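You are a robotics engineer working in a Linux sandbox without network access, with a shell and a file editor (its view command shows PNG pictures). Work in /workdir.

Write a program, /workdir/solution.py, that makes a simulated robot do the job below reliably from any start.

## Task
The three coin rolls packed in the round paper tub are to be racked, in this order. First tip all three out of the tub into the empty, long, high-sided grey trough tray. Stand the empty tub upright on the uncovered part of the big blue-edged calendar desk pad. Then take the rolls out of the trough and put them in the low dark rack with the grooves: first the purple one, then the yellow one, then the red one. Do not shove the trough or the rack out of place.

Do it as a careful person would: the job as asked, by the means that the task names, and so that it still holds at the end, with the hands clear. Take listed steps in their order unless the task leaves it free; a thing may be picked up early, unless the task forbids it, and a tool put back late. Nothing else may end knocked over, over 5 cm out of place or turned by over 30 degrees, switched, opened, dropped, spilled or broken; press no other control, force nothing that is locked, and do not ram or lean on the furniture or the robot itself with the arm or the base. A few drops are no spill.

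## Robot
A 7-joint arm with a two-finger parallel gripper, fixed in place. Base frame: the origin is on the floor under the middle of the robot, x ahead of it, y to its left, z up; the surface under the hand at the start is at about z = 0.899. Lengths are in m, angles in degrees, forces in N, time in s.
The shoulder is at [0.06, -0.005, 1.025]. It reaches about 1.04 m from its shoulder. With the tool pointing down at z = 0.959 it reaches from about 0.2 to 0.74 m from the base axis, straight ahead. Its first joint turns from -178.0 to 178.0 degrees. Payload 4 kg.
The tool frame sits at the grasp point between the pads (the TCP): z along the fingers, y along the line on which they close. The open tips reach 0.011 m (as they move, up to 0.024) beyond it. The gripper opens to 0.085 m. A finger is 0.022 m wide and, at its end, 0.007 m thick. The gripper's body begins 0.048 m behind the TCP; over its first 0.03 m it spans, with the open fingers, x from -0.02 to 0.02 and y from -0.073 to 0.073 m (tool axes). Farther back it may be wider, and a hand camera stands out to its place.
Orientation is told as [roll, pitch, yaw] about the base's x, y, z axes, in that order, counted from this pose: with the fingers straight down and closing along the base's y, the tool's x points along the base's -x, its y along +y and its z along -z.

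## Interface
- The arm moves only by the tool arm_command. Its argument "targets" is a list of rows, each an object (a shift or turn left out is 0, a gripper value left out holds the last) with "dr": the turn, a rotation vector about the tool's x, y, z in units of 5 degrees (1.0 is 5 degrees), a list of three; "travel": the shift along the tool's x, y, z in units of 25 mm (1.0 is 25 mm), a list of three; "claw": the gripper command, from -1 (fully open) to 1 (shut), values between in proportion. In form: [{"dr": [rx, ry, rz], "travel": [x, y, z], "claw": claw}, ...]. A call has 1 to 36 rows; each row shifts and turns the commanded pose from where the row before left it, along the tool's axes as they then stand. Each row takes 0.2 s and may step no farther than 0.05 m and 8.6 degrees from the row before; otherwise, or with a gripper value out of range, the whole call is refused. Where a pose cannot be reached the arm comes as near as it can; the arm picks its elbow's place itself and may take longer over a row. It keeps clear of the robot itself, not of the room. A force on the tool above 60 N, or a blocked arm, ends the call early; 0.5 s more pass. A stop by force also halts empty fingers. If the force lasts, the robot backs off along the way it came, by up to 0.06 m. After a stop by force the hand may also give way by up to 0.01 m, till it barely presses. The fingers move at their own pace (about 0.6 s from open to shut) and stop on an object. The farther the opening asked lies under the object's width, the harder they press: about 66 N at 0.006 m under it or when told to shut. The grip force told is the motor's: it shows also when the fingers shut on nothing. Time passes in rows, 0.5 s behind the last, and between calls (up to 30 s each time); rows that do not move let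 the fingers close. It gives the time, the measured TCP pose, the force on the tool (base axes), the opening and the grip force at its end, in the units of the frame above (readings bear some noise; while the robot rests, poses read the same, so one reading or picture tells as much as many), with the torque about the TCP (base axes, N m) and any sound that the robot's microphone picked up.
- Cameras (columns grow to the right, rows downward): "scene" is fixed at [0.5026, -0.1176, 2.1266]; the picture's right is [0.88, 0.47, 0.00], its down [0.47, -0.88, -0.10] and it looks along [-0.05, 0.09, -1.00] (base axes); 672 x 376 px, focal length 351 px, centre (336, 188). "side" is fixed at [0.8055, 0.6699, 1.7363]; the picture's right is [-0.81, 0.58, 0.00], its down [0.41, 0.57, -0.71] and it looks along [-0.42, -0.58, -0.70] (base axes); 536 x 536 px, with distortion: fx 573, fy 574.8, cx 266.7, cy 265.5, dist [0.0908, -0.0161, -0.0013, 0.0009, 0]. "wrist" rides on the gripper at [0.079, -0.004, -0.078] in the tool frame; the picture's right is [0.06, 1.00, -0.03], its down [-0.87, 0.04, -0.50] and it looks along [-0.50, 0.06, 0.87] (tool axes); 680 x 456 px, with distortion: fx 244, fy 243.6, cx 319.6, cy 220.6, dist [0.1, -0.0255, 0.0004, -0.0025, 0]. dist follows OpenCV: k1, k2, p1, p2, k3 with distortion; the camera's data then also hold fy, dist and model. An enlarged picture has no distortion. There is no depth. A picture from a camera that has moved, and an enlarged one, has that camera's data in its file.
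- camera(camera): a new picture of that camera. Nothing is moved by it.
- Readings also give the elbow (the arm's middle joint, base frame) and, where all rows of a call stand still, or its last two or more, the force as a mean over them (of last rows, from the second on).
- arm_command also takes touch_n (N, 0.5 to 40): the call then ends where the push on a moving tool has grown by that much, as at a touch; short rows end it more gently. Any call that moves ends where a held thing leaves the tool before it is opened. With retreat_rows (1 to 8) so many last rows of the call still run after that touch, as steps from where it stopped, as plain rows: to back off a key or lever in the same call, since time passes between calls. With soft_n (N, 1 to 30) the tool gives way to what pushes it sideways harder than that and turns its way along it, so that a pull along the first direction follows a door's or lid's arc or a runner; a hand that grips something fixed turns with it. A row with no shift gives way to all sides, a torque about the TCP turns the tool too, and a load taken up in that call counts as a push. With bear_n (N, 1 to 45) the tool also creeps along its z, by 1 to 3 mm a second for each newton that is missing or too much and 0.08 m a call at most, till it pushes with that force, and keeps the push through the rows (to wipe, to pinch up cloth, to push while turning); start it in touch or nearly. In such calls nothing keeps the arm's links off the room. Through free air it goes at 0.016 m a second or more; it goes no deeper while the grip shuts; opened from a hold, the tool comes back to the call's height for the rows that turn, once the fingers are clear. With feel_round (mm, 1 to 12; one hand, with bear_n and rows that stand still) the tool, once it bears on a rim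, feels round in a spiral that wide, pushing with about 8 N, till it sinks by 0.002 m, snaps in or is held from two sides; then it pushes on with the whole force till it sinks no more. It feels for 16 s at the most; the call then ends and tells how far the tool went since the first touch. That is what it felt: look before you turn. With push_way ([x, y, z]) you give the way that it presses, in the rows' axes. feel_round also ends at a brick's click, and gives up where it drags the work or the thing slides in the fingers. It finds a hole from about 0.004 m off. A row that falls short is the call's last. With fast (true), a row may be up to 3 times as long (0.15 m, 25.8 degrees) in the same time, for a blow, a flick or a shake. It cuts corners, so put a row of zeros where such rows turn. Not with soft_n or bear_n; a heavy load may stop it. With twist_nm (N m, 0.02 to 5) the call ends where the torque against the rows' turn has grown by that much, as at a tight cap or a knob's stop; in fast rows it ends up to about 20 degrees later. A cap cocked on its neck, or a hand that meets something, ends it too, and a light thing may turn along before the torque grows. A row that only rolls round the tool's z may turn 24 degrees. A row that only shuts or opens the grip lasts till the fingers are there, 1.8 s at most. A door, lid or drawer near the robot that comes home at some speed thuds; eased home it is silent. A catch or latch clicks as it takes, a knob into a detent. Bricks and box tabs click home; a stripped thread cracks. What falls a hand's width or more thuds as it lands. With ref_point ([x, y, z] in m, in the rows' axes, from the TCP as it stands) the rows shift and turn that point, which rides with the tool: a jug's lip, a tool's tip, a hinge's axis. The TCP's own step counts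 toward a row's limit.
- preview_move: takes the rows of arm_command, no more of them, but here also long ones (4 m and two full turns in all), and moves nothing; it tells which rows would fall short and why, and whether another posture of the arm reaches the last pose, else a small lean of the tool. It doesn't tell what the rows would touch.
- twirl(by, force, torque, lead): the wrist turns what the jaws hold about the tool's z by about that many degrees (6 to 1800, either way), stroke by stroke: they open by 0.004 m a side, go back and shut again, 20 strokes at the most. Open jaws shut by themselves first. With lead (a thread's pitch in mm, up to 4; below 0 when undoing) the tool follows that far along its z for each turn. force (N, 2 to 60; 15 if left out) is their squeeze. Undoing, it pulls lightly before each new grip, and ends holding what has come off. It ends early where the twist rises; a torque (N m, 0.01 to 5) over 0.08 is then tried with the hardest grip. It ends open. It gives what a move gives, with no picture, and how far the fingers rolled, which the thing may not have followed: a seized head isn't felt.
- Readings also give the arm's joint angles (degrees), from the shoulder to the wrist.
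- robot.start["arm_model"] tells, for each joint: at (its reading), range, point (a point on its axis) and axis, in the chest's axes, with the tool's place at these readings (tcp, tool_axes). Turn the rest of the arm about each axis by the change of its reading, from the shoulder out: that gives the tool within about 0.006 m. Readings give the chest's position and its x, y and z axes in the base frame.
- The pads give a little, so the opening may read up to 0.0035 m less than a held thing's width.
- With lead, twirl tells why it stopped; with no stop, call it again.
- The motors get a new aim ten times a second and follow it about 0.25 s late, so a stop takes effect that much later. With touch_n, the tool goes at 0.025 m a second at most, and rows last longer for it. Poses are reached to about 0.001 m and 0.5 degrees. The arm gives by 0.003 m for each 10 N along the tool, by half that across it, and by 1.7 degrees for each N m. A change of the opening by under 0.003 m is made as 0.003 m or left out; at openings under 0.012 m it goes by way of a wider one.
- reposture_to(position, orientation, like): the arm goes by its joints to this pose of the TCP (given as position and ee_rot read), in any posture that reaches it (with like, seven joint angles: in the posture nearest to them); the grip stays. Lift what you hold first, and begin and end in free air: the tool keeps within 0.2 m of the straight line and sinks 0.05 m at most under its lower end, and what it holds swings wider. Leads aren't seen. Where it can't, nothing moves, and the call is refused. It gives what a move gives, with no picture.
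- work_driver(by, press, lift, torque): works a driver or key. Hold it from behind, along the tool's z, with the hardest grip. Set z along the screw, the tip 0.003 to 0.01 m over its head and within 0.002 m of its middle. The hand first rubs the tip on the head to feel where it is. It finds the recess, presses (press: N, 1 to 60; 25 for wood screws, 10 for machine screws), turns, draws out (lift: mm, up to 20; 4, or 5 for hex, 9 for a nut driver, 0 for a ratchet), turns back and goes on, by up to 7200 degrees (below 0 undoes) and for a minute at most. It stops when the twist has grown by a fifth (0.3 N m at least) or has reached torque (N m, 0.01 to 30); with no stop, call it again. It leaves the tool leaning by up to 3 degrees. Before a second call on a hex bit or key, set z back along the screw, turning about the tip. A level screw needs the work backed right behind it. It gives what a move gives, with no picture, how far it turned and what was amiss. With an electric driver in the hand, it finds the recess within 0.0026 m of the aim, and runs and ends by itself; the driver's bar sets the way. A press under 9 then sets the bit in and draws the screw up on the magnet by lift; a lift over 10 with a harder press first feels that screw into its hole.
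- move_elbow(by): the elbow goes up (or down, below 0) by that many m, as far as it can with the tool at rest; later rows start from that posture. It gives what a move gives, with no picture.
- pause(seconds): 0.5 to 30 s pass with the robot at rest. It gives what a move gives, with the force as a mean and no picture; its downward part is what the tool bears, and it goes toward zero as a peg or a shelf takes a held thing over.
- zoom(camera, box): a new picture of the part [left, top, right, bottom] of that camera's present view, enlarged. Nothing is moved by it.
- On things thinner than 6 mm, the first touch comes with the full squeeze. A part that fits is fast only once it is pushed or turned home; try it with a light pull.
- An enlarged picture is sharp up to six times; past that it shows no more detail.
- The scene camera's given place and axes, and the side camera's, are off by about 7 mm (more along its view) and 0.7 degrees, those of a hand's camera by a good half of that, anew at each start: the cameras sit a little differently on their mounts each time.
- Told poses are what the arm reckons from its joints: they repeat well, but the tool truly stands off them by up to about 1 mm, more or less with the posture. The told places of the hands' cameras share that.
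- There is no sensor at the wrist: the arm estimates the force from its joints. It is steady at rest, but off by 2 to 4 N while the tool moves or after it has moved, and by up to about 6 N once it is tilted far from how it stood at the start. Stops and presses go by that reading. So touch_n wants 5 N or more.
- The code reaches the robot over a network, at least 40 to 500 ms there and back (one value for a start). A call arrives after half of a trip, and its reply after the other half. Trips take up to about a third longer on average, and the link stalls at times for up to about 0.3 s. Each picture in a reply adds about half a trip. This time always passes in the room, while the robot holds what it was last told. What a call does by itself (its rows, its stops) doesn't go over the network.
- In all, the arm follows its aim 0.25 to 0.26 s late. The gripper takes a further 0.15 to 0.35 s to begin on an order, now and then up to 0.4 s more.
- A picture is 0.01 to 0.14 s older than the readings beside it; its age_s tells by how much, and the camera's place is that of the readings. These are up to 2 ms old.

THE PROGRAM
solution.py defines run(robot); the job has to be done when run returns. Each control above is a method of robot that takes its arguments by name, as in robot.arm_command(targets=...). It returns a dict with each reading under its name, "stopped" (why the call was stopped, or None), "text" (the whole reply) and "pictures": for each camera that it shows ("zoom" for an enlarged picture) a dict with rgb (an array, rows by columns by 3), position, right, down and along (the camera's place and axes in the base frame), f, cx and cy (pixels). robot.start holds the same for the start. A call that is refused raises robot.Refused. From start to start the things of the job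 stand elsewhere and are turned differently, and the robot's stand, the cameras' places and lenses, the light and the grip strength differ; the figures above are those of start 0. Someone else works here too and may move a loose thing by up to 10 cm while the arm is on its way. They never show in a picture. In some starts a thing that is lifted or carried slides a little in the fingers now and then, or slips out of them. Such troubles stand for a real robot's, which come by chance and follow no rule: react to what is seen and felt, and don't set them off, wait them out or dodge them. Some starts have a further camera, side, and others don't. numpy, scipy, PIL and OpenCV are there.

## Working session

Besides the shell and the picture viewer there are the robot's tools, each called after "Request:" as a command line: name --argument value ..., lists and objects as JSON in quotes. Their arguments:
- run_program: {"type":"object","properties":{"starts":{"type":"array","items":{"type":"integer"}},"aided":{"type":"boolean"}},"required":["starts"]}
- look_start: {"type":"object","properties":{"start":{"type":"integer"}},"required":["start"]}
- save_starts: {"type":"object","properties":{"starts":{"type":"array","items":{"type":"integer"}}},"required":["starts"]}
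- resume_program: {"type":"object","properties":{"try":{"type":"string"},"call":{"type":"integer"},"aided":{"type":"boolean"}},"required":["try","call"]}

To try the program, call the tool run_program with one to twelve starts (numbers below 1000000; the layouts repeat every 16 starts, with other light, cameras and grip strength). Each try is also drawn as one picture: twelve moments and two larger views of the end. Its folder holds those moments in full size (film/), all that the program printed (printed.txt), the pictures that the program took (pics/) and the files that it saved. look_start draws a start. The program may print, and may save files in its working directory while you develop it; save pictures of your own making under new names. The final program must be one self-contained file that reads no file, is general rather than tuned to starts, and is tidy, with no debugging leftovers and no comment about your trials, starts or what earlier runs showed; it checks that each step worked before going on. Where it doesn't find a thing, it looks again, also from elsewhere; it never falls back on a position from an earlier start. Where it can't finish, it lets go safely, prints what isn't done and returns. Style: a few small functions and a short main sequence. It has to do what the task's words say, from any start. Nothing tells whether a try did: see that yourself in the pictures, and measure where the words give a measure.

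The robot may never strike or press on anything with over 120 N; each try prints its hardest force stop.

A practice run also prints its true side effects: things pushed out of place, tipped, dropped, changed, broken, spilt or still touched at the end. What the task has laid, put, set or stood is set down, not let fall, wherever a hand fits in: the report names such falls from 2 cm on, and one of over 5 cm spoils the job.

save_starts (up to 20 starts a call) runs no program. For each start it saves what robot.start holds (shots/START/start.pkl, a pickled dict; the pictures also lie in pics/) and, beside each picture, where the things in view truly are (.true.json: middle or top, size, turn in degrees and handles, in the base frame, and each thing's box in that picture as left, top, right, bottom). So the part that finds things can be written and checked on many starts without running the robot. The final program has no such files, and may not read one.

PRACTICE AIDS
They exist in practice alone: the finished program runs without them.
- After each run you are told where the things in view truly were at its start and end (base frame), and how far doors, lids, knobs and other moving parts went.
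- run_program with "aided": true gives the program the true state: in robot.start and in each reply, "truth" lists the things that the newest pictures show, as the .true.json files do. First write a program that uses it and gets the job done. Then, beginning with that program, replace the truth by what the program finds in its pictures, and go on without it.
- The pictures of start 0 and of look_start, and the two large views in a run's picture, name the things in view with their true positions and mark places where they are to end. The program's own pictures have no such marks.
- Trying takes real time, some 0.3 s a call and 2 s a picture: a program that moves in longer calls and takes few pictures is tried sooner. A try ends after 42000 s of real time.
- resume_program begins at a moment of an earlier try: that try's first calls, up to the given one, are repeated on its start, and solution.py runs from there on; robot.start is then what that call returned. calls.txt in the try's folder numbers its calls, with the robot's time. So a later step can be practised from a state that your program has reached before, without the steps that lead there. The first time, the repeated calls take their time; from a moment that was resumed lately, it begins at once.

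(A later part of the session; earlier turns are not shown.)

```bash
cd /workdir && cat dev/main.py
```

```text
"""Tip three coin rolls from a tub into a trough, stand the tub on the desk pad, rack the rolls.

Lengths are in metres and angles in degrees. A pose is (position, rotation matrix) of the tool.
"""
import itertools
from collections import namedtuple

import cv2
import numpy as np
from scipy.optimize import least_squares
from scipy.spatial.transform import Rotation as Rot

Thing = namedtuple("Thing", "name length width height")
Kind = namedtuple("Kind", "name length radius hues saturation")
Place = namedtuple("Place", "foot yaw")
Roll = namedtuple("Roll", "kind centre axis")
Grasp = namedtuple("Grasp", "pose opening width endwise held")

TUB = Thing("tub", 0.107, 0.107, 0.069)
TROUGH = Thing("trough", 0.300, 0.142, 0.049)
RACK = Thing("rack", 0.300, 0.125, 0.018)
KINDS = (Kind("purple", 0.057, 0.0130, (-120, -35), 0.11),
         Kind("yellow", 0.060, 0.0117, (32, 80), 0.22),
         Kind("red", 0.069, 0.0107, (-30, 30), 0.28))
WALL, FLOOR, PAD, RIB, GROOVE = 0.003, 0.004, 0.003, 0.012, 0.037
ROUGH_COUNTER = 0.9
UP = np.array([0.0, 0.0, 1.0])
SHOULDER = np.array([0.06, 0.0, 0.0])
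DOWN = np.diag([-1.0, 1.0, -1.0])
CELL = 0.003


class Trouble(Exception):
    """A step of the job cannot be done."""


# ---------------------------------------------------------------- geometry

def heading(angle):
    return np.array([np.cos(np.radians(angle)), np.sin(np.radians(angle)), 0.0])


def bearing(v):
    return np.degrees(np.arctan2(v[1], v[0]))


def wrap(angle, low=-180, span=360):
    return (angle - low) % span + low


def turn(axis, angle):
    return Rot.from_rotvec(angle * np.asarray(axis, float), degrees=True).as_matrix()


def at_height(p, z):
    return np.array([p[0], p[1], z])


def apart(a, b):
    return np.linalg.norm((a - b)[..., :2], axis=-1)


def raised(pose, by):
    return pose[0] + by * UP, pose[1]


def local(points, place):
    return (points - place.foot) @ turn(UP, place.yaw)


def polar(pose):
    """Azimuth, radius, height, wrist angle and lean (a rotation vector) of a pose."""
    p, R = pose
    axis = np.cross(-UP, R[:, 2])
    lean = axis * np.arctan2(np.linalg.norm(axis), -R[2, 2]) / (np.linalg.norm(axis) + 1e-12)
    yaw = bearing((Rot.from_rotvec(-lean).as_matrix() @ R @ DOWN)[:, 0])
    azimuth = bearing(p - SHOULDER)
    return np.r_[azimuth, apart(p, SHOULDER), p[2], wrap(yaw - azimuth + 180), lean]


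def arc(start, goal):
    """Poses that swing round the robot from start to goal without winding up the wrist."""
    a, b = polar(start), polar(goal)
    count = int(max(abs(b[0] - a[0]) / 15, abs(b[3] - a[3]) / 45)) + 1
    return [(at_height(SHOULDER + radius * heading(azimuth), z),
             Rot.from_rotvec(lean).as_matrix() @ turn(UP, azimuth + wrist - 180) @ DOWN)
            for azimuth, radius, z, wrist, *lean in np.linspace(a, b, count + 1)[1:]]


# ---------------------------------------------------------------- the arm

class Arm:
    """Moves the tool through poses in the base frame."""

    def __init__(self, robot):
        self.robot, self.reply = robot, robot.start
        self.pose = self.measured()

    def measured(self):
        rotation = Rot.from_euler("xyz", self.reply["ee_rot"], degrees=True).as_matrix()
        return np.array(self.reply["position"]), rotation @ DOWN

    def rows(self, way, step, angle):
        (p, R), rows = self.pose, []
        for q, Q in way:
            spin = Rot.from_matrix(R.T @ Q).as_rotvec(degrees=True)
            count = int(max(np.linalg.norm(q - p) / step, np.linalg.norm(spin) / angle)) + 1
            for _ in range(count):
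                rows.append({"dr": (spin / count / 5).tolist(),
                             "travel": (R.T @ (q - p) / count / 0.025).tolist()})
                R = R @ turn(spin, 1 / count)
            p, R = q, Q
        return rows

    def reaches(self, way):
        return "fall short" not in self.robot.preview_move(targets=self.rows(way, 9, 999))["text"]

    def follow(self, way, step=0.035, angle=7, **options):
        """Go through the poses; tells whether the last one was reached."""
        rows = self.rows(way, step, angle)
        for i in range(0, len(rows), 36):
            self.reply = self.robot.arm_command(targets=rows[i:i + 36], **options)
            if self.reply["stopped"]:
                break
        arrived = not self.reply["stopped"] and np.linalg.norm(self.measured()[0] - way[-1][0]) < 0.006
        self.pose = way[-1] if arrived else self.measured()
        return arrived

    def feel(self, pose):
        """Go gently to the pose or to the first touch; tells how far short of it the tool is."""
        self.follow([pose], step=0.01, touch_n=8)
        return np.linalg.norm(self.pose[0] - pose[0])

    def rise(self, z):
        if self.pose[0][2] < z - 0.002:
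            self.follow([raised(self.pose, z - self.pose[0][2])], step=0.02)

    def fly(self, pose):
        """Take the empty hand through free air to the pose, arriving with the elbow up."""
        way = arc(self.pose, pose)
        return self.swing(pose) or self.reaches(way) and self.follow(way)

    def swing(self, pose):
        azimuth, _, _, wrist = polar(pose)[:4]
        try:
            self.reply = self.robot.reposture_to(
                position=pose[0].tolist(), like=[azimuth, 20, 0, 80, 0, 90, wrist],
                orientation=Rot.from_matrix(pose[1] @ DOWN).as_euler("xyz", degrees=True).tolist())
        except self.robot.Refused:
            return False
        self.pose = self.measured()
        return not self.reply["stopped"]

    def grip(self, width):
        claw = float(np.clip(1 - width / 0.0425, -1, 1))
        self.reply = self.robot.arm_command(targets=[{"claw": claw}])
        return self.reply["grip_width"]


# ---------------------------------------------------------------- pictures

class View:
    """A picture with its camera; mount is a shift and a turn that correct the camera's data."""

    def __init__(self, picture, mount=np.zeros(6), on_hand=True):
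        axes = np.array([picture["right"], picture["down"], picture["along"]]).T
        self.picture, self.on_hand = picture, on_hand
        self.origin = np.array(picture["position"]) + axes @ mount[:3]
        self.axes = axes @ Rot.from_rotvec(mount[3:]).as_matrix()
        self.lens = np.array([[picture["f"], 0, picture["cx"]],
                              [0, picture.get("fy", picture["f"]), picture["cy"]], [0, 0, 1.0]])
        self.dist = np.array(picture.get("dist", np.zeros(5)), float)

    def image(self):
        return np.log(self.picture["rgb"].astype(np.float32) + 12)

    def sample(self, points):
        """Log colours at a 2D array of points; NaN outside the picture and behind the fingers."""
        x, y, depth = np.moveaxis((points - self.origin) @ self.axes, -1, 0)
        x, y = x / depth, y / depth
        k1, k2, p1, p2, _ = self.dist
        r = x * x + y * y
        u = x * (1 + k1 * r + k2 * r * r) + 2 * p1 * x * y + p2 * (r + 2 * x * x)
        v = y * (1 + k1 * r + k2 * r * r) + 2 * p2 * x * y + p1 * (r + 2 * y * y)
        hidden = (depth < 0) | (r > 3) | (self.on_hand & (y > 0.27))
        u = np.where(hidden, -9, u * self.lens[0, 0] + self.lens[0, 2]).astype(np.float32)
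        v = np.where(hidden, -9, v * self.lens[1, 1] + self.lens[1, 2]).astype(np.float32)
        return cv2.remap(self.image(), u, v, cv2.INTER_LINEAR, borderValue=(np.nan,) * 3)

    def flat(self, points):
        """Coordinates of points in the ideal picture of focal length 1."""
        inner = (points - self.origin) @ self.axes
        return inner[:, :2] / inner[:, 2:]

    def on_plane(self, flat, z):
        rays = np.c_[flat, np.ones(len(flat))] @ self.axes.T
        return self.origin + rays * ((z - self.origin[2]) / rays[:, 2])[:, None]


def appearance(image):
    """Brightness, hue and saturation of log colours, all relative to the light surfaces."""
    light = image.mean(-1)
    tint = image - light[..., None]
    usable = image.max(-1) < np.log(262)
    level = np.percentile(light[usable], 75)
    red, green, blue = np.moveaxis(tint - np.median(tint[usable & (light > level - 0.3)], axis=0), -1, 0)
    a, b = 0.816 * (red - (green + blue) / 2), 0.707 * (green - blue)
    return light - level, np.degrees(np.arctan2(b, a)), np.hypot(a, b)


def top_view(views, centre, half, cell=CELL):
    """A level grid of points round centre and the log colours that the views show there."""
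    xs, ys = (np.arange(-h, h, cell) for h in half)
    points = centre + np.stack(np.meshgrid(xs, ys, [0.0], indexing="ij"), -1)[:, :, 0]
    image = views[0].sample(points)
    for view in views[1:]:
        image = np.where(np.isnan(image), view.sample(points), image)
    return points, image


def blur(image, sigma, unseen=0.0):
    return cv2.GaussianBlur(np.nan_to_num(image, nan=unseen).astype(np.float32), (0, 0), sigma)


def blobs(mask):
    """The connected parts of a mask, as arrays of (row, column), largest first."""
    count, labels, stats, _ = cv2.connectedComponentsWithStats(mask.astype(np.uint8))
    order = 1 + np.argsort(-stats[1:count, cv2.CC_STAT_AREA])
    return [np.argwhere(labels == i) for i in order[:10] if stats[i, cv2.CC_STAT_AREA] > 20]


def outline(thing):
    """Points on a thing's rim and their outward normals, about the middle of its foot."""
    if thing is TUB:
        normals = np.array([heading(a) for a in range(0, 360, 3)])
        return normals * thing.width / 2, normals
    half = np.array([thing.length, thing.width]) / 2
    sides = [(half[k % 2] * heading(90 * k) + t * heading(90 * k + 90), heading(90 * k))
             for k in range(4) for t in np.arange(0.005 - half[1 - k % 2], half[1 - k % 2] - 0.004, CELL)]
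    return tuple(np.array(part) for part in zip(*sides))


def search(thing, views, centre, half, avoid=()):
    """The best match of a thing's outline and inside near centre: its score and its place."""
    points, image = top_view(views, centre + thing.height * UP, half)
    light, hue, saturation = appearance(image)
    gx, gy = np.gradient(cv2.GaussianBlur(light, (0, 0), 0.6))
    power = gx * gx + gy * gy + 0.02 ** 2
    straight, slanted = blur((gx * gx - gy * gy) / power, 0.8), blur(2 * gx * gy / power, 0.8)
    around = 0.4 * ((light > -0.35) & (saturation < 0.2))
    if thing is TUB:
        inside = sum(np.minimum(8 * blur(coloured(kind, hue, saturation), 3), 1) for kind in KINDS)
        inside *= 0.05 if views[0].on_hand else 0.3
    elif thing is RACK:
        inside = 0.6 * ((light < -0.6) & (saturation < 0.2))
    else:
        inside = 0.6 * ((light > -0.9) & (saturation < 0.15)) - 0.5 * np.hypot(straight, slanted)
    allowed = np.all([np.isfinite(light)] + [apart(points, p) > 0.06 for p in avoid], axis=0)
    size = int(np.hypot(thing.length, thing.width) / 2 / CELL) + 7

    def gather(field, offsets, weights=1.0):
        kernel = np.zeros((2 * size + 1,) * 2, np.float32)
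        np.add.at(kernel, tuple(np.round(offsets[:, :2] / CELL).astype(int).T + size), weights)
        return cv2.filter2D(field.astype(np.float32), -1, kernel / len(offsets), borderType=cv2.BORDER_CONSTANT)

    matches = []
    for yaw in [0] if thing is TUB else range(0, 180, 4):
        rim, normals = (part @ turn(UP, yaw).T for part in outline(thing))
        nx, ny, _ = normals.T
        score = allowed * (gather(straight, rim, nx * nx - ny * ny) + gather(slanted, rim, 2 * nx * ny)
                           + gather(inside, np.vstack([0.15 * rim, 0.35 * rim, 0.55 * rim]))
                           + gather(around, rim + 0.015 * normals))
        best = np.unravel_index(score.argmax(), score.shape)
        matches.append((score[best], Place(at_height(points[best], centre[2]), yaw)))
    return max(matches, key=lambda match: match[0])


def refine(thing, view, place):
    """Shift a thing's outline onto the picture's edges: the place, and the share that is on one."""
    offsets = 0.0004 * np.arange(-60, 61)
    for step in (0.0015, 0.0004):
        rim, normals = (part @ turn(UP, place.yaw).T for part in outline(thing))
        facing_away = ((view.origin - place.foot - rim) * normals).sum(1) < 0
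        points = place.foot + rim + np.outer(facing_away | (thing is TUB), thing.height * UP)
        profiles = blur(view.sample(points[:, None] + offsets[:, None] * normals[:, None]).mean(-1), 1.5, np.nan)
        inner, outer = np.roll(profiles, 7, axis=1), np.roll(profiles, -7, axis=1)
        if thing is TUB:
            contrast = np.minimum(profiles - inner, profiles - outer + 0.05).clip(0)
        else:
            contrast = np.abs(outer - inner) / 3
        votes = np.nan_to_num(contrast / (contrast + 0.1))
        moves = step * np.array(list(itertools.product(range(-7, 8), range(-7, 8), range(-4, 5))))
        moves[:, 2] *= 0 if thing is TUB else 8
        effects = np.c_[normals[:, :2], np.cross(rim, normals)[:, 2]]
        tally = votes[np.arange(len(rim)), np.clip(np.round(moves @ effects.T / 0.0004).astype(int) + 60, 0, 120)]
        best = tally.sum(1).argmax()
        place = Place(place.foot + np.r_[moves[best, :2], 0], place.yaw + np.degrees(moves[best, 2]))
    return place, np.mean(tally[best] > 0.25)


def bare_pad_spot(views, centre, half):
    """A roomy point of the light, bare area that borders on a long blue stripe, or None."""
    points, image = top_view(views, centre, half)
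    light, hue, saturation = appearance(image)
    bare = (blur(light, 1, -2) > -0.3) & (saturation < 0.2)
    room = cv2.distanceTransform(np.pad(bare, 1).astype(np.uint8), cv2.DIST_L2, 5)[1:-1, 1:-1] * CELL
    for stripe in blobs((saturation > 0.25) & (hue > -175) & (hue < -115)):
        short, long = sorted(cv2.minAreaRect(stripe.astype(np.float32))[1])
        if long * CELL < 0.1 or long < 3 * short:
            continue
        for area in blobs(room > 0.07):
            if np.linalg.norm(area[::5, None] - stripe[::5], axis=-1).min() * CELL < 0.11:
                free = points[tuple(area.T)]
                return free[np.argmax(np.minimum(room[tuple(area.T)], 0.1) - 0.2 * apart(free, free.mean(0)))]
    return None


def calibrate(pictures, spot):
    """The height of the printed surface round spot and the hand camera's mount, or None."""
    features = []
    for view in map(View, pictures):
        points, image = top_view([view], spot, (0.16, 0.16), 0.0007)
        detail = image.mean(-1) - cv2.GaussianBlur(image.mean(-1), (0, 0), 6)
        keys, marks = cv2.SIFT_create(2500, contrastThreshold=0.02).detectAndCompute(
            np.clip(128 + 400 * np.nan_to_num(detail), 0, 255).astype(np.uint8), None)
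        if len(keys) < 20:
            return None
        where = points[0, 0] + 0.0007 * np.array([(key.pt[1], key.pt[0], 0) for key in keys])
        features.append((where, marks, view.flat(where)))
    pairs = []
    for (i, a), (j, b) in itertools.combinations(enumerate(features), 2):
        near = (apart(a[0][:, None], b[0]) < 0.035).astype(np.uint8)
        matches = [m[0] for m in cv2.BFMatcher().knnMatch(a[1], b[1], 2, mask=near)
< truncated lines 335-514 >
....rolls:
            yield self.rolls[kind].centre
        yield self.places[TROUGH].foot
        yield self.places[RACK].foot
        for views, centre, half in self.overviews():
            (points, now), (_, before) = (top_view(v, centre + 0.02 * UP, half) for v in (views, [self.first_view]))
            old = blur(coloured(kind, *appearance(before)[1:]), 2 + 4 * views[0].on_hand) > 0.05
            for blob in blobs(coloured(kind, *appearance(now)[1:]) & ~old)[:3]:
                yield points[tuple(blob.T)].mean(0)

    def find_roll(self, kind):
        """Look until a roll is seen; gives the sightings of it and its neighbours."""
        for guess in self.roll_guesses(kind):
            tray = self.holder(guess)
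            view = self.locate(tray) if tray else self.look(guess, bearing(guess - SHOULDER) - 180)
            sightings = self.note_rolls(view, self.places[tray].foot if tray else guess)
            if kind in sightings:
                return sightings
        raise Trouble(f"the {kind.name} roll was not found")

    def is_racked(self, kind):
        roll, rack = self.rolls[kind], self.places[RACK]
        return (self.holder(roll.centre) is RACK and abs(roll.axis @ heading(rack.yaw)) < 0.2
                and abs(local(roll.centre, rack)[1]) < 0.035 and roll.centre[2] < self.rest(kind, roll.centre) + 0.008)

    def clearance(self, points, target, rolls=()):
        """How far points stay from the counter, trays and rolls, coming down beside target."""
        gaps = [points[:, 2] - self.counter - (FLOOR if self.holder(target) else 0)]
        for tray in {TROUGH, RACK} & set(self.places):
            along, _, height = local(points, self.places[tray]).T
            out = beyond(tray, self.places[tray], points)
            gaps.append(np.maximum(-out - WALL if self.holder(target) is tray else out, height - tray.height))
            if tray is RACK and self.holder(target) is RACK:
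                gaps.append(np.maximum(np.abs(wrap(along, -GROOVE / 2, GROOVE)) - WALL / 2, height - RIB))
        for kind, centre, axis in rolls:
            along = (points - centre) @ axis
            off = points - centre - np.outer(along, axis)
            off[:, 2] = np.maximum(off[:, 2], 0)
            gaps.append(np.maximum(np.abs(along) - kind.length / 2, np.linalg.norm(off, axis=1) - kind.radius))
        return np.min(gaps)


def beyond(tray, place, points):
    """How far points lie outside a tray's outline (negative inside)."""
    return (np.abs(local(points, place)[..., :2]) - [tray.length / 2, tray.width / 2]).max(-1)


# ---------------------------------------------------------------- the hand's shape

def fingertip(width):
    """How far the fingertips reach beyond the TCP at an opening."""
    return np.sqrt(0.0575 ** 2 - (width / 2 - 0.0057) ** 2) - 0.033


def fingers(width):
    sections = [(0, 0.0075, 0.011)] + [(back, 0.0145, 0.011) for back in (0.007, 0.015, 0.023, 0.031, 0.039)]
    sections += [(0.043, 0.023, 0.0195), (0.05, 0.034, 0.0195)]
    return np.array([(x * half, side * (width / 2 + y * thick), fingertip(width) - back)
                     for back, thick, half in sections
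                     for x in (-1, -0.5, 0, 0.5, 1) for y in (0, 0.5, 1) for side in (-1, 1)])


HAND_BODY = np.vstack([list(itertools.product(*box)) for box in (
    ((-0.02, 0.02), (-0.073, 0.073), (-0.048, -0.078)),
    ((0.07, 0.11), (-0.022, 0.022), (-0.078, -0.118)),
    ((-0.05, 0.04), (-0.045, 0.045), (-0.078, -0.115)),
    ((-0.05, 0.09), (-0.045, 0.045), (-0.15, -0.3)))])


def placed(points, pose):
    return points @ pose[1].T + pose[0]


# ---------------------------------------------------------------- the tub

def rim_pinch(back, slant):
    """The tool's pose that pinches the tub's wall, in the frame of its rim (x towards the lip)."""
    tangent, outward = heading(-back), heading(-back - 90)
    up_wall = turn(tangent, 7) @ UP
    z = turn(np.cross(tangent, up_wall), slant) @ -up_wall
    x = np.cross(np.cross(up_wall, tangent), z)
    corner = 0.049 * outward - 0.022 * up_wall + 0.001 * tangent
    return corner - 0.011 * x - fingertip(0) * z, np.c_[x, np.cross(z, x), z]


def holding(pinch, rim, rotation):
    """The tool's pose when the pinched tub has its rim's middle at rim, turned by rotation."""
    return rim + rotation @ pinch[0], rotation @ pinch[1]


def pouring_way(work, pinch, direction):
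    """Poses that tip the tub over its lip, as low in the trough as is clear of the walls."""
    trough = work.places[TROUGH]
    lengthwise = abs(wrap(direction - trough.yaw, -90, 180)) < 45
    offsets = (0.045, 0.045, 0.02, -0.02) if lengthwise else (0.0, -0.005, -0.012, -0.02)
    shell = np.array([(0.0515 - 0.16 * depth) * heading(a) - depth * UP
                      for a in range(0, 360, 10) for depth in np.linspace(0, TUB.height, 12)])
    way = []
    for tilt in (0, 20, 40, 60, 72, 82, 90, 97, 105, 115):
        rotation = turn(UP, direction) @ turn([0, 1, 0], tilt)
        lip = trough.foot + heading(direction) * np.interp(tilt, (0, 85, 100, 115), offsets)
        for height in np.arange(np.interp(tilt, (0, 30, 60, 82), (0.13, 0.105, 0.065, 0.025)), 0.2, 0.002):
            rim = lip + height * UP - 0.0515 * rotation[:, 0]
            pose = holding(pinch, rim, rotation)
            solid = np.vstack([placed(shell, (rim, rotation)), placed(np.vstack([fingers(0), HAND_BODY]), pose)])
            if work.clearance(solid, trough.foot) > 0.007:
                break
        way.append(pose)
    return way


def packing(work, view):
    """The bearing of the rolls that lie in the tub, or None if it is empty."""
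    total = 0j
    for kind in KINDS:
        sighting = work.sighting(kind, view, work.places[TUB].foot, 0.04)
        if sighting:
            seen = view.on_plane(sighting[1], work.counter + 0.03)
            total += np.sqrt(len(seen)) * np.exp(2j * np.radians(bearing(long_axis(seen))))
    return np.degrees(np.angle(total)) / 2 if total else None


def tub_plans(work, spot, packed):
    """Ways to handle the tub, best first: the pinching pose, the pour and the standing pose."""
    foot = work.places[TUB].foot
    azimuth = bearing(foot - SHOULDER)
    facing = azimuth - 20 if packed is None else wrap(packed + 90, azimuth - 110, 180)
    for flip, (back, slant), veer in itertools.product((0, 180), ((35, 40), (35, 47), (25, 50), (35, 28)), (0, -10)):
        pinch = rim_pinch(back, slant)
        pose = holding(pinch, foot + TUB.height * UP, turn(UP, facing + flip))
        if work.clearance(placed(np.vstack([fingers(0.021), HAND_BODY]), pose), foot) > 0.003:
            pour = [] if packed is None else pouring_way(work, pinch, wrap(work.places[TROUGH].yaw, -150, 90) + veer)
            yield pose, pour, holding(pinch, spot + TUB.height * UP, turn(UP, bearing(spot - SHOULDER) - 45))


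def take_tub(work, spot, packed):
    """Pinch the tub's wall in a way that lets the rest be done; gives that plan, or None."""
    arm, foot = work.arm, work.places[TUB].foot
    arm.grip(0.021)
    for pose, pour, stand in tub_plans(work, spot, packed):
        lifted = raised(pose, 0.061)
        way = [pose, lifted] + arc(lifted, (pour or [stand])[0]) + pour[1:]
        if arm.fly(raised(pose, 0.08)) and arm.reaches(way):
            break
    else:
        raise Trouble("the tub cannot be handled where it stands")
    place, share = refine(TUB, work.view(), work.places[TUB])
    if share < 0.3 or apart(place.foot, foot) > 0.008:
        return None
    arm.follow([(pose[0] + 0.04 * UP + 0.1 * at_height(pose[0] - foot, 0), pose[1])])
    if arm.feel(pose) > 0.004 or arm.grip(0) < 0.002:
        return None
    return pour, stand


def tip_out(arm, pour):
    """Tip the held tub out and bring it upright again; tells whether it is still held."""
    return (arm.follow(arc(arm.pose, pour[0]), step=0.025, angle=6) and arm.follow(pour[1:6], angle=5)
            and arm.follow(pour[6:], step=0.008, angle=1.5)
            and arm.follow([raised(pour[-1], 0.04), raised(pour[3], 0.04), pour[0]]))


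def empty_and_stand_tub(work, spot):
    arm = work.arm
    work.locate(TROUGH)
    for _ in range(6):
        packed = packing(work, work.locate(TUB))
        if packed is None and apart(work.places[TUB].foot, spot) < 0.04:
            return
        plan = take_tub(work, spot, packed)
        if plan and arm.follow([raised(arm.pose, 0.061)], step=0.015):
            pour, stand = plan
            if ((not pour or tip_out(arm, pour))
                    and arm.follow(arc(arm.pose, raised(stand, 0.06)) + [raised(stand, 0.025)])):
                arm.feel(raised(stand, -0.004))
                work.places[TUB] = Place(at_height(spot, work.counter), 0)
        arm.grip(0.018)
    raise Trouble("the tub could not be emptied and stood on the pad")


# ---------------------------------------------------------------- the rolls

def frames(axis, endwise, leans):
    """Tool rotations that close on a roll's ends or sides, each with its lean about the roll."""
    down = axis * axis[2] - UP
    for sign, lean in itertools.product((1, -1), leans):
        z = turn(axis, lean) @ down / np.linalg.norm(down)
        y = sign * (axis if endwise else np.cross(axis, z))
        yield np.c_[np.cross(y, z), y, z], lean


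def awkwardness(work, pose):
    """A cost for hanging the hand's body low over the counter or winding the wrist to its end."""
    low = work.counter + 0.1 - placed(HAND_BODY, pose)[:, 2].min()
    return 0.02 * max(low, 0) + 1e-4 * max(abs(polar(pose)[3]) - 150, 0)


def grasps(work, roll, rolls):
    """The grasps of a roll that are clear of everything else, best first."""
    others = [other for other in rolls if other.kind is not roll.kind]
    options = []
    for endwise, leans, shifts in ((True, (0, -8, 8, -16, 16, -26, 26), (0, -0.003, 0.003, -0.006, 0.006)),
                                   (False, (0, -12, 12), (0, -0.01, 0.01))):
        width = roll.kind.length if endwise else 2 * roll.kind.radius
        closed = fingers(width)
        for play, slide in ((0.007, 0), (0.004, 0), (0.005, -0.002), (0.005, 0.002)):
            hand = np.vstack([fingers(width + 2 * play), closed, HAND_BODY])
            for (R, lean), shift, depth in itertools.product(frames(roll.axis, endwise, leans), shifts, (0.006, 0.003)):
                held = np.array([shift, 0, fingertip(width) - depth])
                pose = roll.centre - R @ held + slide * R[:, 1], R
                gap = work.clearance(placed(hand, pose), roll.centre, others)
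                if gap > 0.0005:
                    merit = (min(gap, 0.004) + 0.3 * (play - abs(slide) + depth) + 0.001 * endwise
                             - 0.1 * abs(shift) - 3e-5 * abs(lean) - awkwardness(work, pose))
                    options.append((merit, Grasp(pose, width + 2 * play, width, endwise, held)))
    return [grasp for _, grasp in sorted(options, key=lambda option: -option[0])]


def groove_poses(work, kind, grasp, racked):
    """Tool poses that lay the held roll in a free groove, best first."""
    rack, options = work.places[RACK], []
    hand = np.vstack([fingers(grasp.width), fingers(grasp.width + 0.01), HAND_BODY])
    for offset in GROOVE * (np.arange(8) - 3.5):
        centre = rack.foot + offset * heading(rack.yaw) + (FLOOR + kind.radius) * UP
        if any(apart(roll.centre, centre) < 0.03 for roll in racked):
            continue
        need = np.clip(apart(centre, SHOULDER) - 0.62, 0, 1) * 250
        outward = heading(bearing(centre - SHOULDER))
        for R, lean in frames(heading(rack.yaw + 90), grasp.endwise, (0, -12, 12, -24, 24, -36, 36)):
            pose = centre - R @ grasp.held, R
            gap = work.clearance(placed(hand, pose), centre, racked)
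            if gap > -0.006:
                merit = (min(gap, 0.003) - 0.01 * abs(offset) - 0.01 * apart(centre, SHOULDER)
                         - 1e-4 * abs(np.degrees(np.arcsin(R[:, 2] @ outward)) - need) - 3e-5 * abs(lean)
                         - 1e-5 * abs(polar(pose)[3] - polar(grasp.pose)[3]) - awkwardness(work, pose))
                options.append((merit, pose))
    return [pose for _, pose in sorted(options, key=lambda option: -option[0])]


def carrying_way(work, start, goal):
    """From start up over the trough's wall and round to a little above goal."""
    level = work.counter + 0.092
    over_start, over_goal = (raised(pose, level - pose[0][2]) for pose in (start, goal))
    return [over_start] + arc(over_start, over_goal) + [raised(goal, 0.025)]


def plan_pick(work, kind, sightings):
    """Hover over a roll, fit it again from there, and give the grasps that suit the hover pose."""
    options = grasps(work, work.rolls[kind], work.rolls.values())
    if not options:
        raise Trouble(f"the {kind.name} roll cannot be grasped")
    first = options[0]
    work.arm.grip(first.opening)
    if not work.arm.fly(raised(first.pose, 0.09)):
        raise Trouble(f"the {kind.name} roll is out of reach")
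    view = work.view()
    for other, sighting in sightings.items():
        centre = work.rolls[other].centre
        second = work.sighting(other, view, centre, 0.03)
        roll, share = fit_roll(other, [sighting, second], work.rest(other, centre)) if second else (None, 0)
        if share > 0.5:
            work.rolls[other] = roll
        elif other is kind:
            return []
    return [grasp for grasp in grasps(work, work.rolls[kind], work.rolls.values())
            if grasp.pose[1][:, 1] @ first.pose[1][:, 1] > 0.9]


def move_roll(work, kind, grasp):
    arm = work.arm
    others = [roll for roll in work.rolls.values() if roll.kind is not kind]
    for goal in groove_poses(work, kind, grasp, others)[:25]:
        if arm.reaches([grasp.pose] + carrying_way(work, grasp.pose, goal) + [goal]):
            break
    else:
        raise Trouble("no groove is within reach")
    arm.grip(grasp.opening)
    arm.follow([raised(grasp.pose, 0.055)])
    if arm.feel(grasp.pose) < 0.004 and abs(arm.grip(0) - grasp.width) < 0.005:
        way = carrying_way(work, arm.pose, goal)
        if arm.follow(way[:1], step=0.015) and arm.follow(way[1:], step=0.03):
            arm.feel(raised(goal, -0.002))
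            work.rolls[kind] = work.rolls[kind]._replace(centre=placed(grasp.held, arm.pose))
    arm.grip(grasp.width + 0.01)


def rack_roll(work, kind):
    for _ in range(7):
        sightings = work.find_roll(kind)
        if work.is_racked(kind):
            return
        options = plan_pick(work, kind, sightings)
        if options:
            move_roll(work, kind, options[0])
    raise Trouble(f"the {kind.name} roll could not be racked")


def run(robot):
    work = Workplace(robot)
    try:
        empty_and_stand_tub(work, work.survey_pad())
        work.locate(RACK)
        for kind in KINDS:
            rack_roll(work, kind)
    except Trouble as trouble:
        print("Not done:", trouble)
```

```bash
cd /workdir && cat dev/hooks.py dev/mk.sh dev/sm.py dev/common.py; ls runs | tail -20; ls dev
```

```text
# ================= development hooks (not part of the final program) =================
import pickle as _pk, time as _time, traceback as _tb
_log=open('log.txt','w'); _T={}; _S=[]; _clock=[0]
_N={'tub':'paper tub','trough':'narrow tray','rack':'coin roll tray','purple':'two euro coin roll','yellow':'one euro coin roll','red':'five cent coin roll'}
np.set_printoptions(precision=1,suppress=True,linewidth=200)
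def L(*a): _log.write('%5.1f '%_clock[0]+' '.join(str(x) for x in a)+'\n'); _log.flush()
_print=print
def print(*a): L('PRINT',*a); _print(*a)
class _Proxy:
    def __init__(s,r): s._r=r; s.start=r.start; s.Refused=r.Refused; s.n=0; s.note(r.start,'start')
    def note(s,r,name):
        _clock[0]=r.get('clock',_clock[0]) if hasattr(r,'get') else _clock[0]
        for t in r.get('truth') or []:
            o=_T.get(t['name'])
            if o and t['name'] in _N.values() and 'centre' in o and np.linalg.norm(np.array(o['centre'])-t['centre'])>0.004:
                L('    moved',[k for k in _N if _N[k]==t['name']][0],o['centre'],'->',t['centre'],'yaw',t['yaw'],'tilt',t['tilt']) if (t['name'] in ('narrow tray','coin roll tray') or name!='arm_command' or s.w>0.07 or 'left' in str(r.get('stopped'))) else None
            _T[t['name']]=t
        s.w=r.get('grip_width',getattr(s,'w',0))
    def __getattr__(s,name):
        f=getattr(s._r,name)
        def g(**k):
            s.n+=1
            try: r=f(**k)
            except s.Refused as e:
                L('  #%d refused'%s.n,name,str(e)[:80]); raise
            s.note(r,name)
            if name=='camera':
                _S.append(dict(n=s.n,cam=k['camera'],pic=r['pictures'][k['camera']],truth=dict(_T),clock=_clock[0]))
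                L('  #%d picture %d'%(s.n,len(_S)-1),k['camera'])
            elif name=='preview_move':
                if 'fall short' in r['text']: L('  #%d preview'%s.n,r['text'][17:130])
            elif 'joint angles' in r:
                snd=[l for l in r['text'].split('\n') if 'sound' in l]
                L('  #%d'%s.n,name[:6],len(k.get('targets',[])),r['position'],'q',np.round(r['joint angles']).astype(int).tolist(),'w',r['grip_width'],'F',r['wrist_force'],('STOP '+r['stopped']) if r['stopped'] else '',*snd)
            return r
        return g
def _hook(name,show):
    f=globals()[name]
    def g(*a,**k):
        r=f(*a,**k)
        try: show(r,*a,**k)
        except Exception as e: L('hook',name,repr(e))
        return r
    globals()[name]=g
def _perr(thing,p):
    t=_T.get(_N[thing.name])
    if not t: return np.round(p.foot,3),round(p.yaw)
    return 'err',1000*(p.foot[:2]-t['centre'][:2]),round(wrap(p.yaw-t['yaw']-(90 if thing is TROUGH else 0),-90,180),1) if thing is not TUB else ''
def _rerr(r):
    t=_T.get(_N[r.kind.name])
    if not t: return np.round(r.centre,3),round(bearing(r.axis))
    return 'err',1000*(r.centre-t['centre']),round(wrap(bearing(r.axis)-t['yaw'],-90,180),1),'pitch',round(np.degrees(np.arcsin(r.axis[2])))
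_hook('search',lambda r,thing,*a,**k:L('E search',thing.name,'%.2f'%r[0],*_perr(thing,r[1])))
_hook('refine',lambda r,thing,*a,**k:L('E refine',thing.name,'%.2f'%r[1],*_perr(thing,r[0])))
_hook('fit_roll',lambda r,kind,s,*a,**k:L('E roll',kind.name,len(s),'%.2f'%r[1],*_rerr(r[0])))
_hook('calibrate',lambda r,*a:L('E calib',r and (round(1000*(r[0]-PAD-_T['narrow tray']['foot_top_z'][0]),1) if _T else r[0],r[1]*[1e3,1e3,1e3,57,57,57])))
_hook('bare_pad_spot',lambda r,*a:L('E spot',r is not None and np.round(r,3).tolist(),_T.get('desk pad',{}).get('top')))
def _gshow(r,work,roll,rolls):
    g=r[0] if r else None
    L('E grasps',roll.kind.name,len(r),g and ('end' if g.endwise else 'side','open %.0f'%(1000*(g.opening-g.width)),'held',1000*g.held,'lean %.0f'%np.degrees(np.arccos(min(1,-g.pose[1][2,2]))),'wrist %.0f'%polar(g.pose)[3]),
      'in trough',[(o.kind.name[0],np.round(1000*local(o.centre,work.places[TROUGH])).astype(int).tolist(),round(wrap(bearing(o.axis)-work.places[TROUGH].yaw,0,180))) for o in rolls])
_hook('grasps',_gshow)
_run=run
def run(robot):
    t0=_time.time()
    try: _run(_Proxy(robot))
    except Exception: L('CRASH',' | '.join(l.strip() for l in _tb.format_exc().split('\n') if 'solution.py' in l or 'Error' in l or 'Stop' in l))
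    for k,n in _N.items():
        if n in _T: L('END',k,_T[n]['centre'],_T[n]['yaw'],_T[n]['tilt'])
    L('real',round(_time.time()-t0))
    _pk.dump(_S,open('shots.pkl','wb'))
cat /workdir/dev/main.py /workdir/dev/hooks.py > /workdir/solution.py
import sys,glob,re
for d in sorted(glob.glob(f'/workdir/runs/{sys.argv[1]}*')):
    print('==',d.split('/')[-1]); seen=set(); worst={}; ref=0; pv=0; qm=0
    for l in open(d+'/log.txt'):
        l=l.rstrip().replace('np.float64','').replace('array','')
        m=re.search(r'E (refine|search|roll) (\w+) (?:(\d) )?([\d.]+)(?: err \[([^\]]*)\])?',l)
        if m:
            e=max(abs(float(x)) for x in m[5].split()) if m[5] else 0
            if m[1]=='search': continue
            k=m[2] if m[1]=='refine' else 'roll'+m[3]; w=worst.setdefault(k,[0,9]); w[0]=max(w[0],e); w[1]=min(w[1],float(m[4]))
            if e>5 and k!='roll1' or e>8: print(l[:120])
            continue
        if 'E grasps' in l:
            k=l.split()[3]
            if k in seen and 'None' not in l: continue
            seen.add(k); print((l if k=='purple' or 'None' in l else l.split('in trough')[0]).replace("'",'').replace('  ',' ')[:210]); continue
        if 'refused' in l: ref+=1; continue
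        if 'preview' in l: pv+=1; continue
        if 'STOP' in l and 'as much as was asked' in l: continue
        if re.search('STOP|moved|PRINT|CRASH|calib|hook|sound',l): print(re.sub(r' q \[[^\]]*\]','',l)[:200])
        if 'real' in l: print(l,'refused',ref,'previews',pv,{k:(round(v[0],1),v[1]) for k,v in worst.items()})
import numpy as np, cv2, pickle, glob, sys
from mont import mont
def load(run): return pickle.load(open(glob.glob(f'/workdir/runs/{run}/shots.pkl')[0],'rb'))
def project(pic,P):
    A=np.array([pic['right'],pic['down'],pic['along']]); X=(np.asarray(P)-pic['position'])@A.T
    x,y=X[...,0]/X[...,2],X[...,1]/X[...,2]
    k1,k2,p1,p2,_=pic.get('dist',np.zeros(5)); r=x*x+y*y; g=1+k1*r+k2*r*r
    return np.stack([pic['f']*(x*g+2*p1*x*y+p2*(r+2*x*x))+pic['cx'],pic.get('fy',pic['f'])*(y*g+p1*(r+2*y*y)+2*p2*x*y)+pic['cy']],-1)
007_start21
007_start26
007_start30
008_start16
009_start16
010_start8
011_start8
012_start13
013_start18
013_start22
013_start26
013_start27
013_start30
014_start18
014_start21
015_start16
016_start16
017_start18
017_start26
017_start28
common.py
e1.py
e2.py
e3.py
e4.py
e5.py
e6.py
e7.py
geo.py
hooks.py
lib0.py
m1.py
main.py
mk.sh
mont.py
ortho.py
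p1.py
p2.py
p3.py
pm.py
sm.py
sum.sh
t1.py
t2.py
t3.py
t4.py
t5.py
t6.py
t7.py
t8.py
t9.py
```

```bash
cd /workdir && sed -n 333,520p dev/main.py
```

```text
        matches = [m[0] for m in cv2.BFMatcher().knnMatch(a[1], b[1], 2, mask=near)
                   if len(m) == 2 and m[0].distance < 0.7 * m[1].distance]
        pairs.append((i, a[2][[m.queryIdx for m in matches]], j, b[2][[m.trainIdx for m in matches]]))

    def misfit(x):
        views = [View(picture, x[1:]) for picture in pictures]
        gaps = [views[j].flat(views[i].on_plane(a, x[0])) - b for i, a, j, b in pairs]
        return np.r_[250 * np.vstack(gaps).ravel(), x[1:4] / 0.003, x[4:] / 0.004]

    x = np.r_[spot[2], np.zeros(6)]
    for scale in (5, 1.5, 0.6):
        fit = least_squares(misfit, x, loss="cauchy", f_scale=scale, x_scale=1e-3)
        x = fit.x
    agreeing = (np.abs(fit.fun[:-6]).reshape(-1, 2).max(1, initial=0) < 1).sum()
    return (x[0], x[1:]) if agreeing >= 40 else None


def coloured(kind, hue, saturation):
    return (saturation > kind.saturation) & (hue > kind.hues[0]) & (hue < kind.hues[1])


def patches(kind, view):
    """The areas of a picture that have a roll's colour, as flat coordinates."""
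    _, hue, saturation = appearance(blur(view.image(), 0.8))
    mask = cv2.morphologyEx(coloured(kind, hue, saturation).astype(np.uint8), cv2.MORPH_OPEN, np.ones((3, 3)))
    mask = cv2.morphologyEx(mask, cv2.MORPH_CLOSE, np.ones((5, 5)))
    return [cv2.undistortPoints(blob[:, None, ::-1].astype(float), view.lens, view.dist)[:, 0]
            for blob in blobs(mask) if len(blob) > 80]


def long_axis(points):
    return np.linalg.svd(points - points.mean(0), full_matrices=False)[2][0]


def fit_roll(kind, sightings, rest):
    """Fit a cylinder, about rest high, to (view, patch) pairs: the roll and the share that fits."""
    directions = np.array([heading(a)[:2] for a in range(0, 360, 10)]).T
    ring = np.radians(np.arange(0, 360, 6))[:, None]
    extents = [(patch @ directions).max(0) for _, patch in sightings]

    def roll_of(x):
        return Roll(kind, x[:3], heading(x[3]) * np.cos(np.radians(x[4])) + UP * np.sin(np.radians(x[4])))

    def misfit(x):
        _, centre, axis = roll_of(x)
        normals = np.cos(ring) * heading(x[3] + 90) + np.sin(ring) * np.cross(axis, heading(x[3] + 90))
        gaps = []
        for (view, _), extent in zip(sightings, extents):
            front = kind.radius * normals[normals @ (view.origin - centre) > 0]
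            ends = centre + np.vstack([front + axis * kind.length / 2, front - axis * kind.length / 2])
            gaps.append((extent - (view.flat(ends) @ directions).max(0)) * ((centre - view.origin) @ view.axes[:, 2]))
        gaps = 1000 * np.concatenate(gaps)
        return np.r_[np.where(gaps < 0, 0.6, 1.0) * gaps, (x[2] - rest) / 0.003, x[4] / 4]

    view, patch = sightings[0]
    seen = view.on_plane(patch, rest + kind.radius / 2)
    x = np.r_[at_height(seen.mean(0), rest), bearing(long_axis(seen)), 0]
    for scale in (3, 1):
        fit = least_squares(misfit, x, loss="cauchy", f_scale=scale, x_scale=[1e-3] * 3 + [2, 2])
        x = fit.x
    return roll_of(x), np.mean(np.abs(fit.fun[:-2]) < 1.5)


# ---------------------------------------------------------------- the workplace

class Workplace:
    """The arm, its cameras and what they have found."""

    def __init__(self, robot):
        self.robot, self.arm = robot, Arm(robot)
        self.counter, self.mount, self.places, self.rolls = ROUGH_COUNTER, np.zeros(6), {}, {}
        self.first_view = View(robot.start["pictures"]["scene"], on_hand=False)
        p, R = self.arm.pose
        self.camera = R.T @ (robot.start["pictures"]["wrist"]["position"] - p)

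    def view(self, camera="wrist"):
        picture = self.robot.camera(camera=camera)["pictures"][camera]
        return View(picture, self.mount) if camera == "wrist" else View(picture, on_hand=False)

    def look(self, target, yaw, distance=0.22, slant=0):
        """A hand picture of target, from above or slanting along yaw, or as nearly so as can be."""
        self.arm.rise(self.counter + 0.11)
        outward = np.cross(heading(bearing(target - SHOULDER)), UP)
        for lean, side in itertools.product((0, 12, 24, 36), (0, 180)):
            frame = turn(outward, lean) @ turn(UP, yaw + side) @ turn([0, -1, 0], slant)
            R = frame @ DOWN @ turn([0, 1, 0], 12)
            if self.arm.fly((target + distance * frame[:, 2] - R @ self.camera, R)):
                return self.view()
        raise Trouble("the hand camera cannot get over the place to be looked at")

    def overviews(self):
        """Sets of views that cover the counter, each from somewhere else, with the area covered."""
        area = np.array([0.45, 0.0, self.counter]), (0.4, 0.85)
        yield [self.view("scene")], *area
        yield [self.look(at_height(SHOULDER + 0.48 * heading(azimuth), self.counter), azimuth - 180, 0.34)
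               for azimuth in (50, 15, -20, -55)], *area
        yield [self.view("scene")], *area

    def guesses(self, thing):
        """Likely places of a thing: where it last was, then the best matches in overviews."""
        if thing in self.places:
            yield self.places[thing]
        for views, centre, half in self.overviews():
            avoid = [search(RACK, views, centre, half)[1].foot] if thing is TROUGH else []
            for _ in range(2):
                place = search(thing, views, centre, half, avoid)[1]
                avoid.append(place.foot)
                yield place

    def spot(self, thing, view, near):
        """Note where a hand picture shows the thing, close to near; tells whether it does."""
        score, place = search(thing, [view], at_height(near, self.counter), (0.12 + thing.length / 2,) * 2)
        place, share = refine(thing, view, place)
        found = share > 0.35 if thing is TUB else score > 1.1 and share > 0.55
        if found:
            self.places[thing] = place
        return found

    def locate(self, thing):
        """Find a thing from close above; gives the picture."""
        for guess in self.guesses(thing):
            for _ in range(3):
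                azimuth = bearing(guess.foot - SHOULDER)
                yaw = azimuth - 50 if thing is TUB else wrap(guess.yaw + 90, azimuth - 270, 180)
                view = self.look(guess.foot + thing.height * UP, yaw, 0.19 if thing is TUB else 0.22)
                if not self.spot(thing, view, guess.foot):
                    break
                if apart(self.places[thing].foot, guess.foot) < 0.04:
                    return view
                guess = self.places[thing]
        raise Trouble(f"the {thing.name} was not found")

    def survey_pad(self):
        """Find a bare spot of the desk pad; its print gives the height and the camera's mount."""
        for views, centre, half in self.overviews():
            spot = bare_pad_spot(views, centre, half)
            if spot is None:
                continue
            azimuth = bearing(spot - SHOULDER)
            looks = ((-215, 0.05, 0.2, -5), (-130, 0, 0.31, 12), (-45, -0.03, 0.25, 38))
            result = calibrate([self.look(spot + shift * heading(azimuth), azimuth + side, distance, slant).picture
                                for side, shift, distance, slant in looks], spot)
            if result:
                self.counter, self.mount = result[0] - PAD, result[1]
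                return at_height(spot, result[0])
        raise Trouble("the desk pad was not found")

    def holder(self, point):
        """The tray that a point lies over, or None."""
        for tray in (TROUGH, RACK):
            if tray in self.places and beyond(tray, self.places[tray], point) < 0:
                return tray
        return None

    def rest(self, kind, point):
        """The height of the middle of a roll that lies flat at point."""
        return self.counter + kind.radius + (FLOOR if self.holder(point) else 0)

    def sighting(self, kind, view, near, within):
        """The largest patch of a roll's colour that lies within some distance of near, or None."""
        for patch in patches(kind, view):
            if apart(view.on_plane(patch, self.counter + 0.02).mean(0), near) < within:
                return view, patch
        return None

    def note_rolls(self, view, near):
        """Note the rolls that a picture shows in the same tray as near, or else close to it."""
        tray, sightings = self.holder(near), {}
        for kind in KINDS:
            for patch in patches(kind, view):
                where = view.on_plane(patch, self.counter + 0.02).mean(0)
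                if self.holder(where) is tray and (tray or apart(where, near) < 0.08):
                    roll, share = fit_roll(kind, [(view, patch)], self.rest(kind, where))
                    if share > (0.3 if tray else 0.75):
                        self.rolls[kind], sightings[kind] = roll, (view, patch)
                        break
        return sightings

    def roll_guesses(self, kind):
        """Where a roll last was, the two trays, then wherever its colour has newly appeared."""
        if kind in self.rolls:
            yield self.rolls[kind].centre
        yield self.places[TROUGH].foot
        yield self.places[RACK].foot
        for views, centre, half in self.overviews():
            (points, now), (_, before) = (top_view(v, centre + 0.02 * UP, half) for v in (views, [self.first_view]))
            old = blur(coloured(kind, *appearance(before)[1:]), 2 + 4 * views[0].on_hand) > 0.05
            for blob in blobs(coloured(kind, *appearance(now)[1:]) & ~old)[:3]:
```

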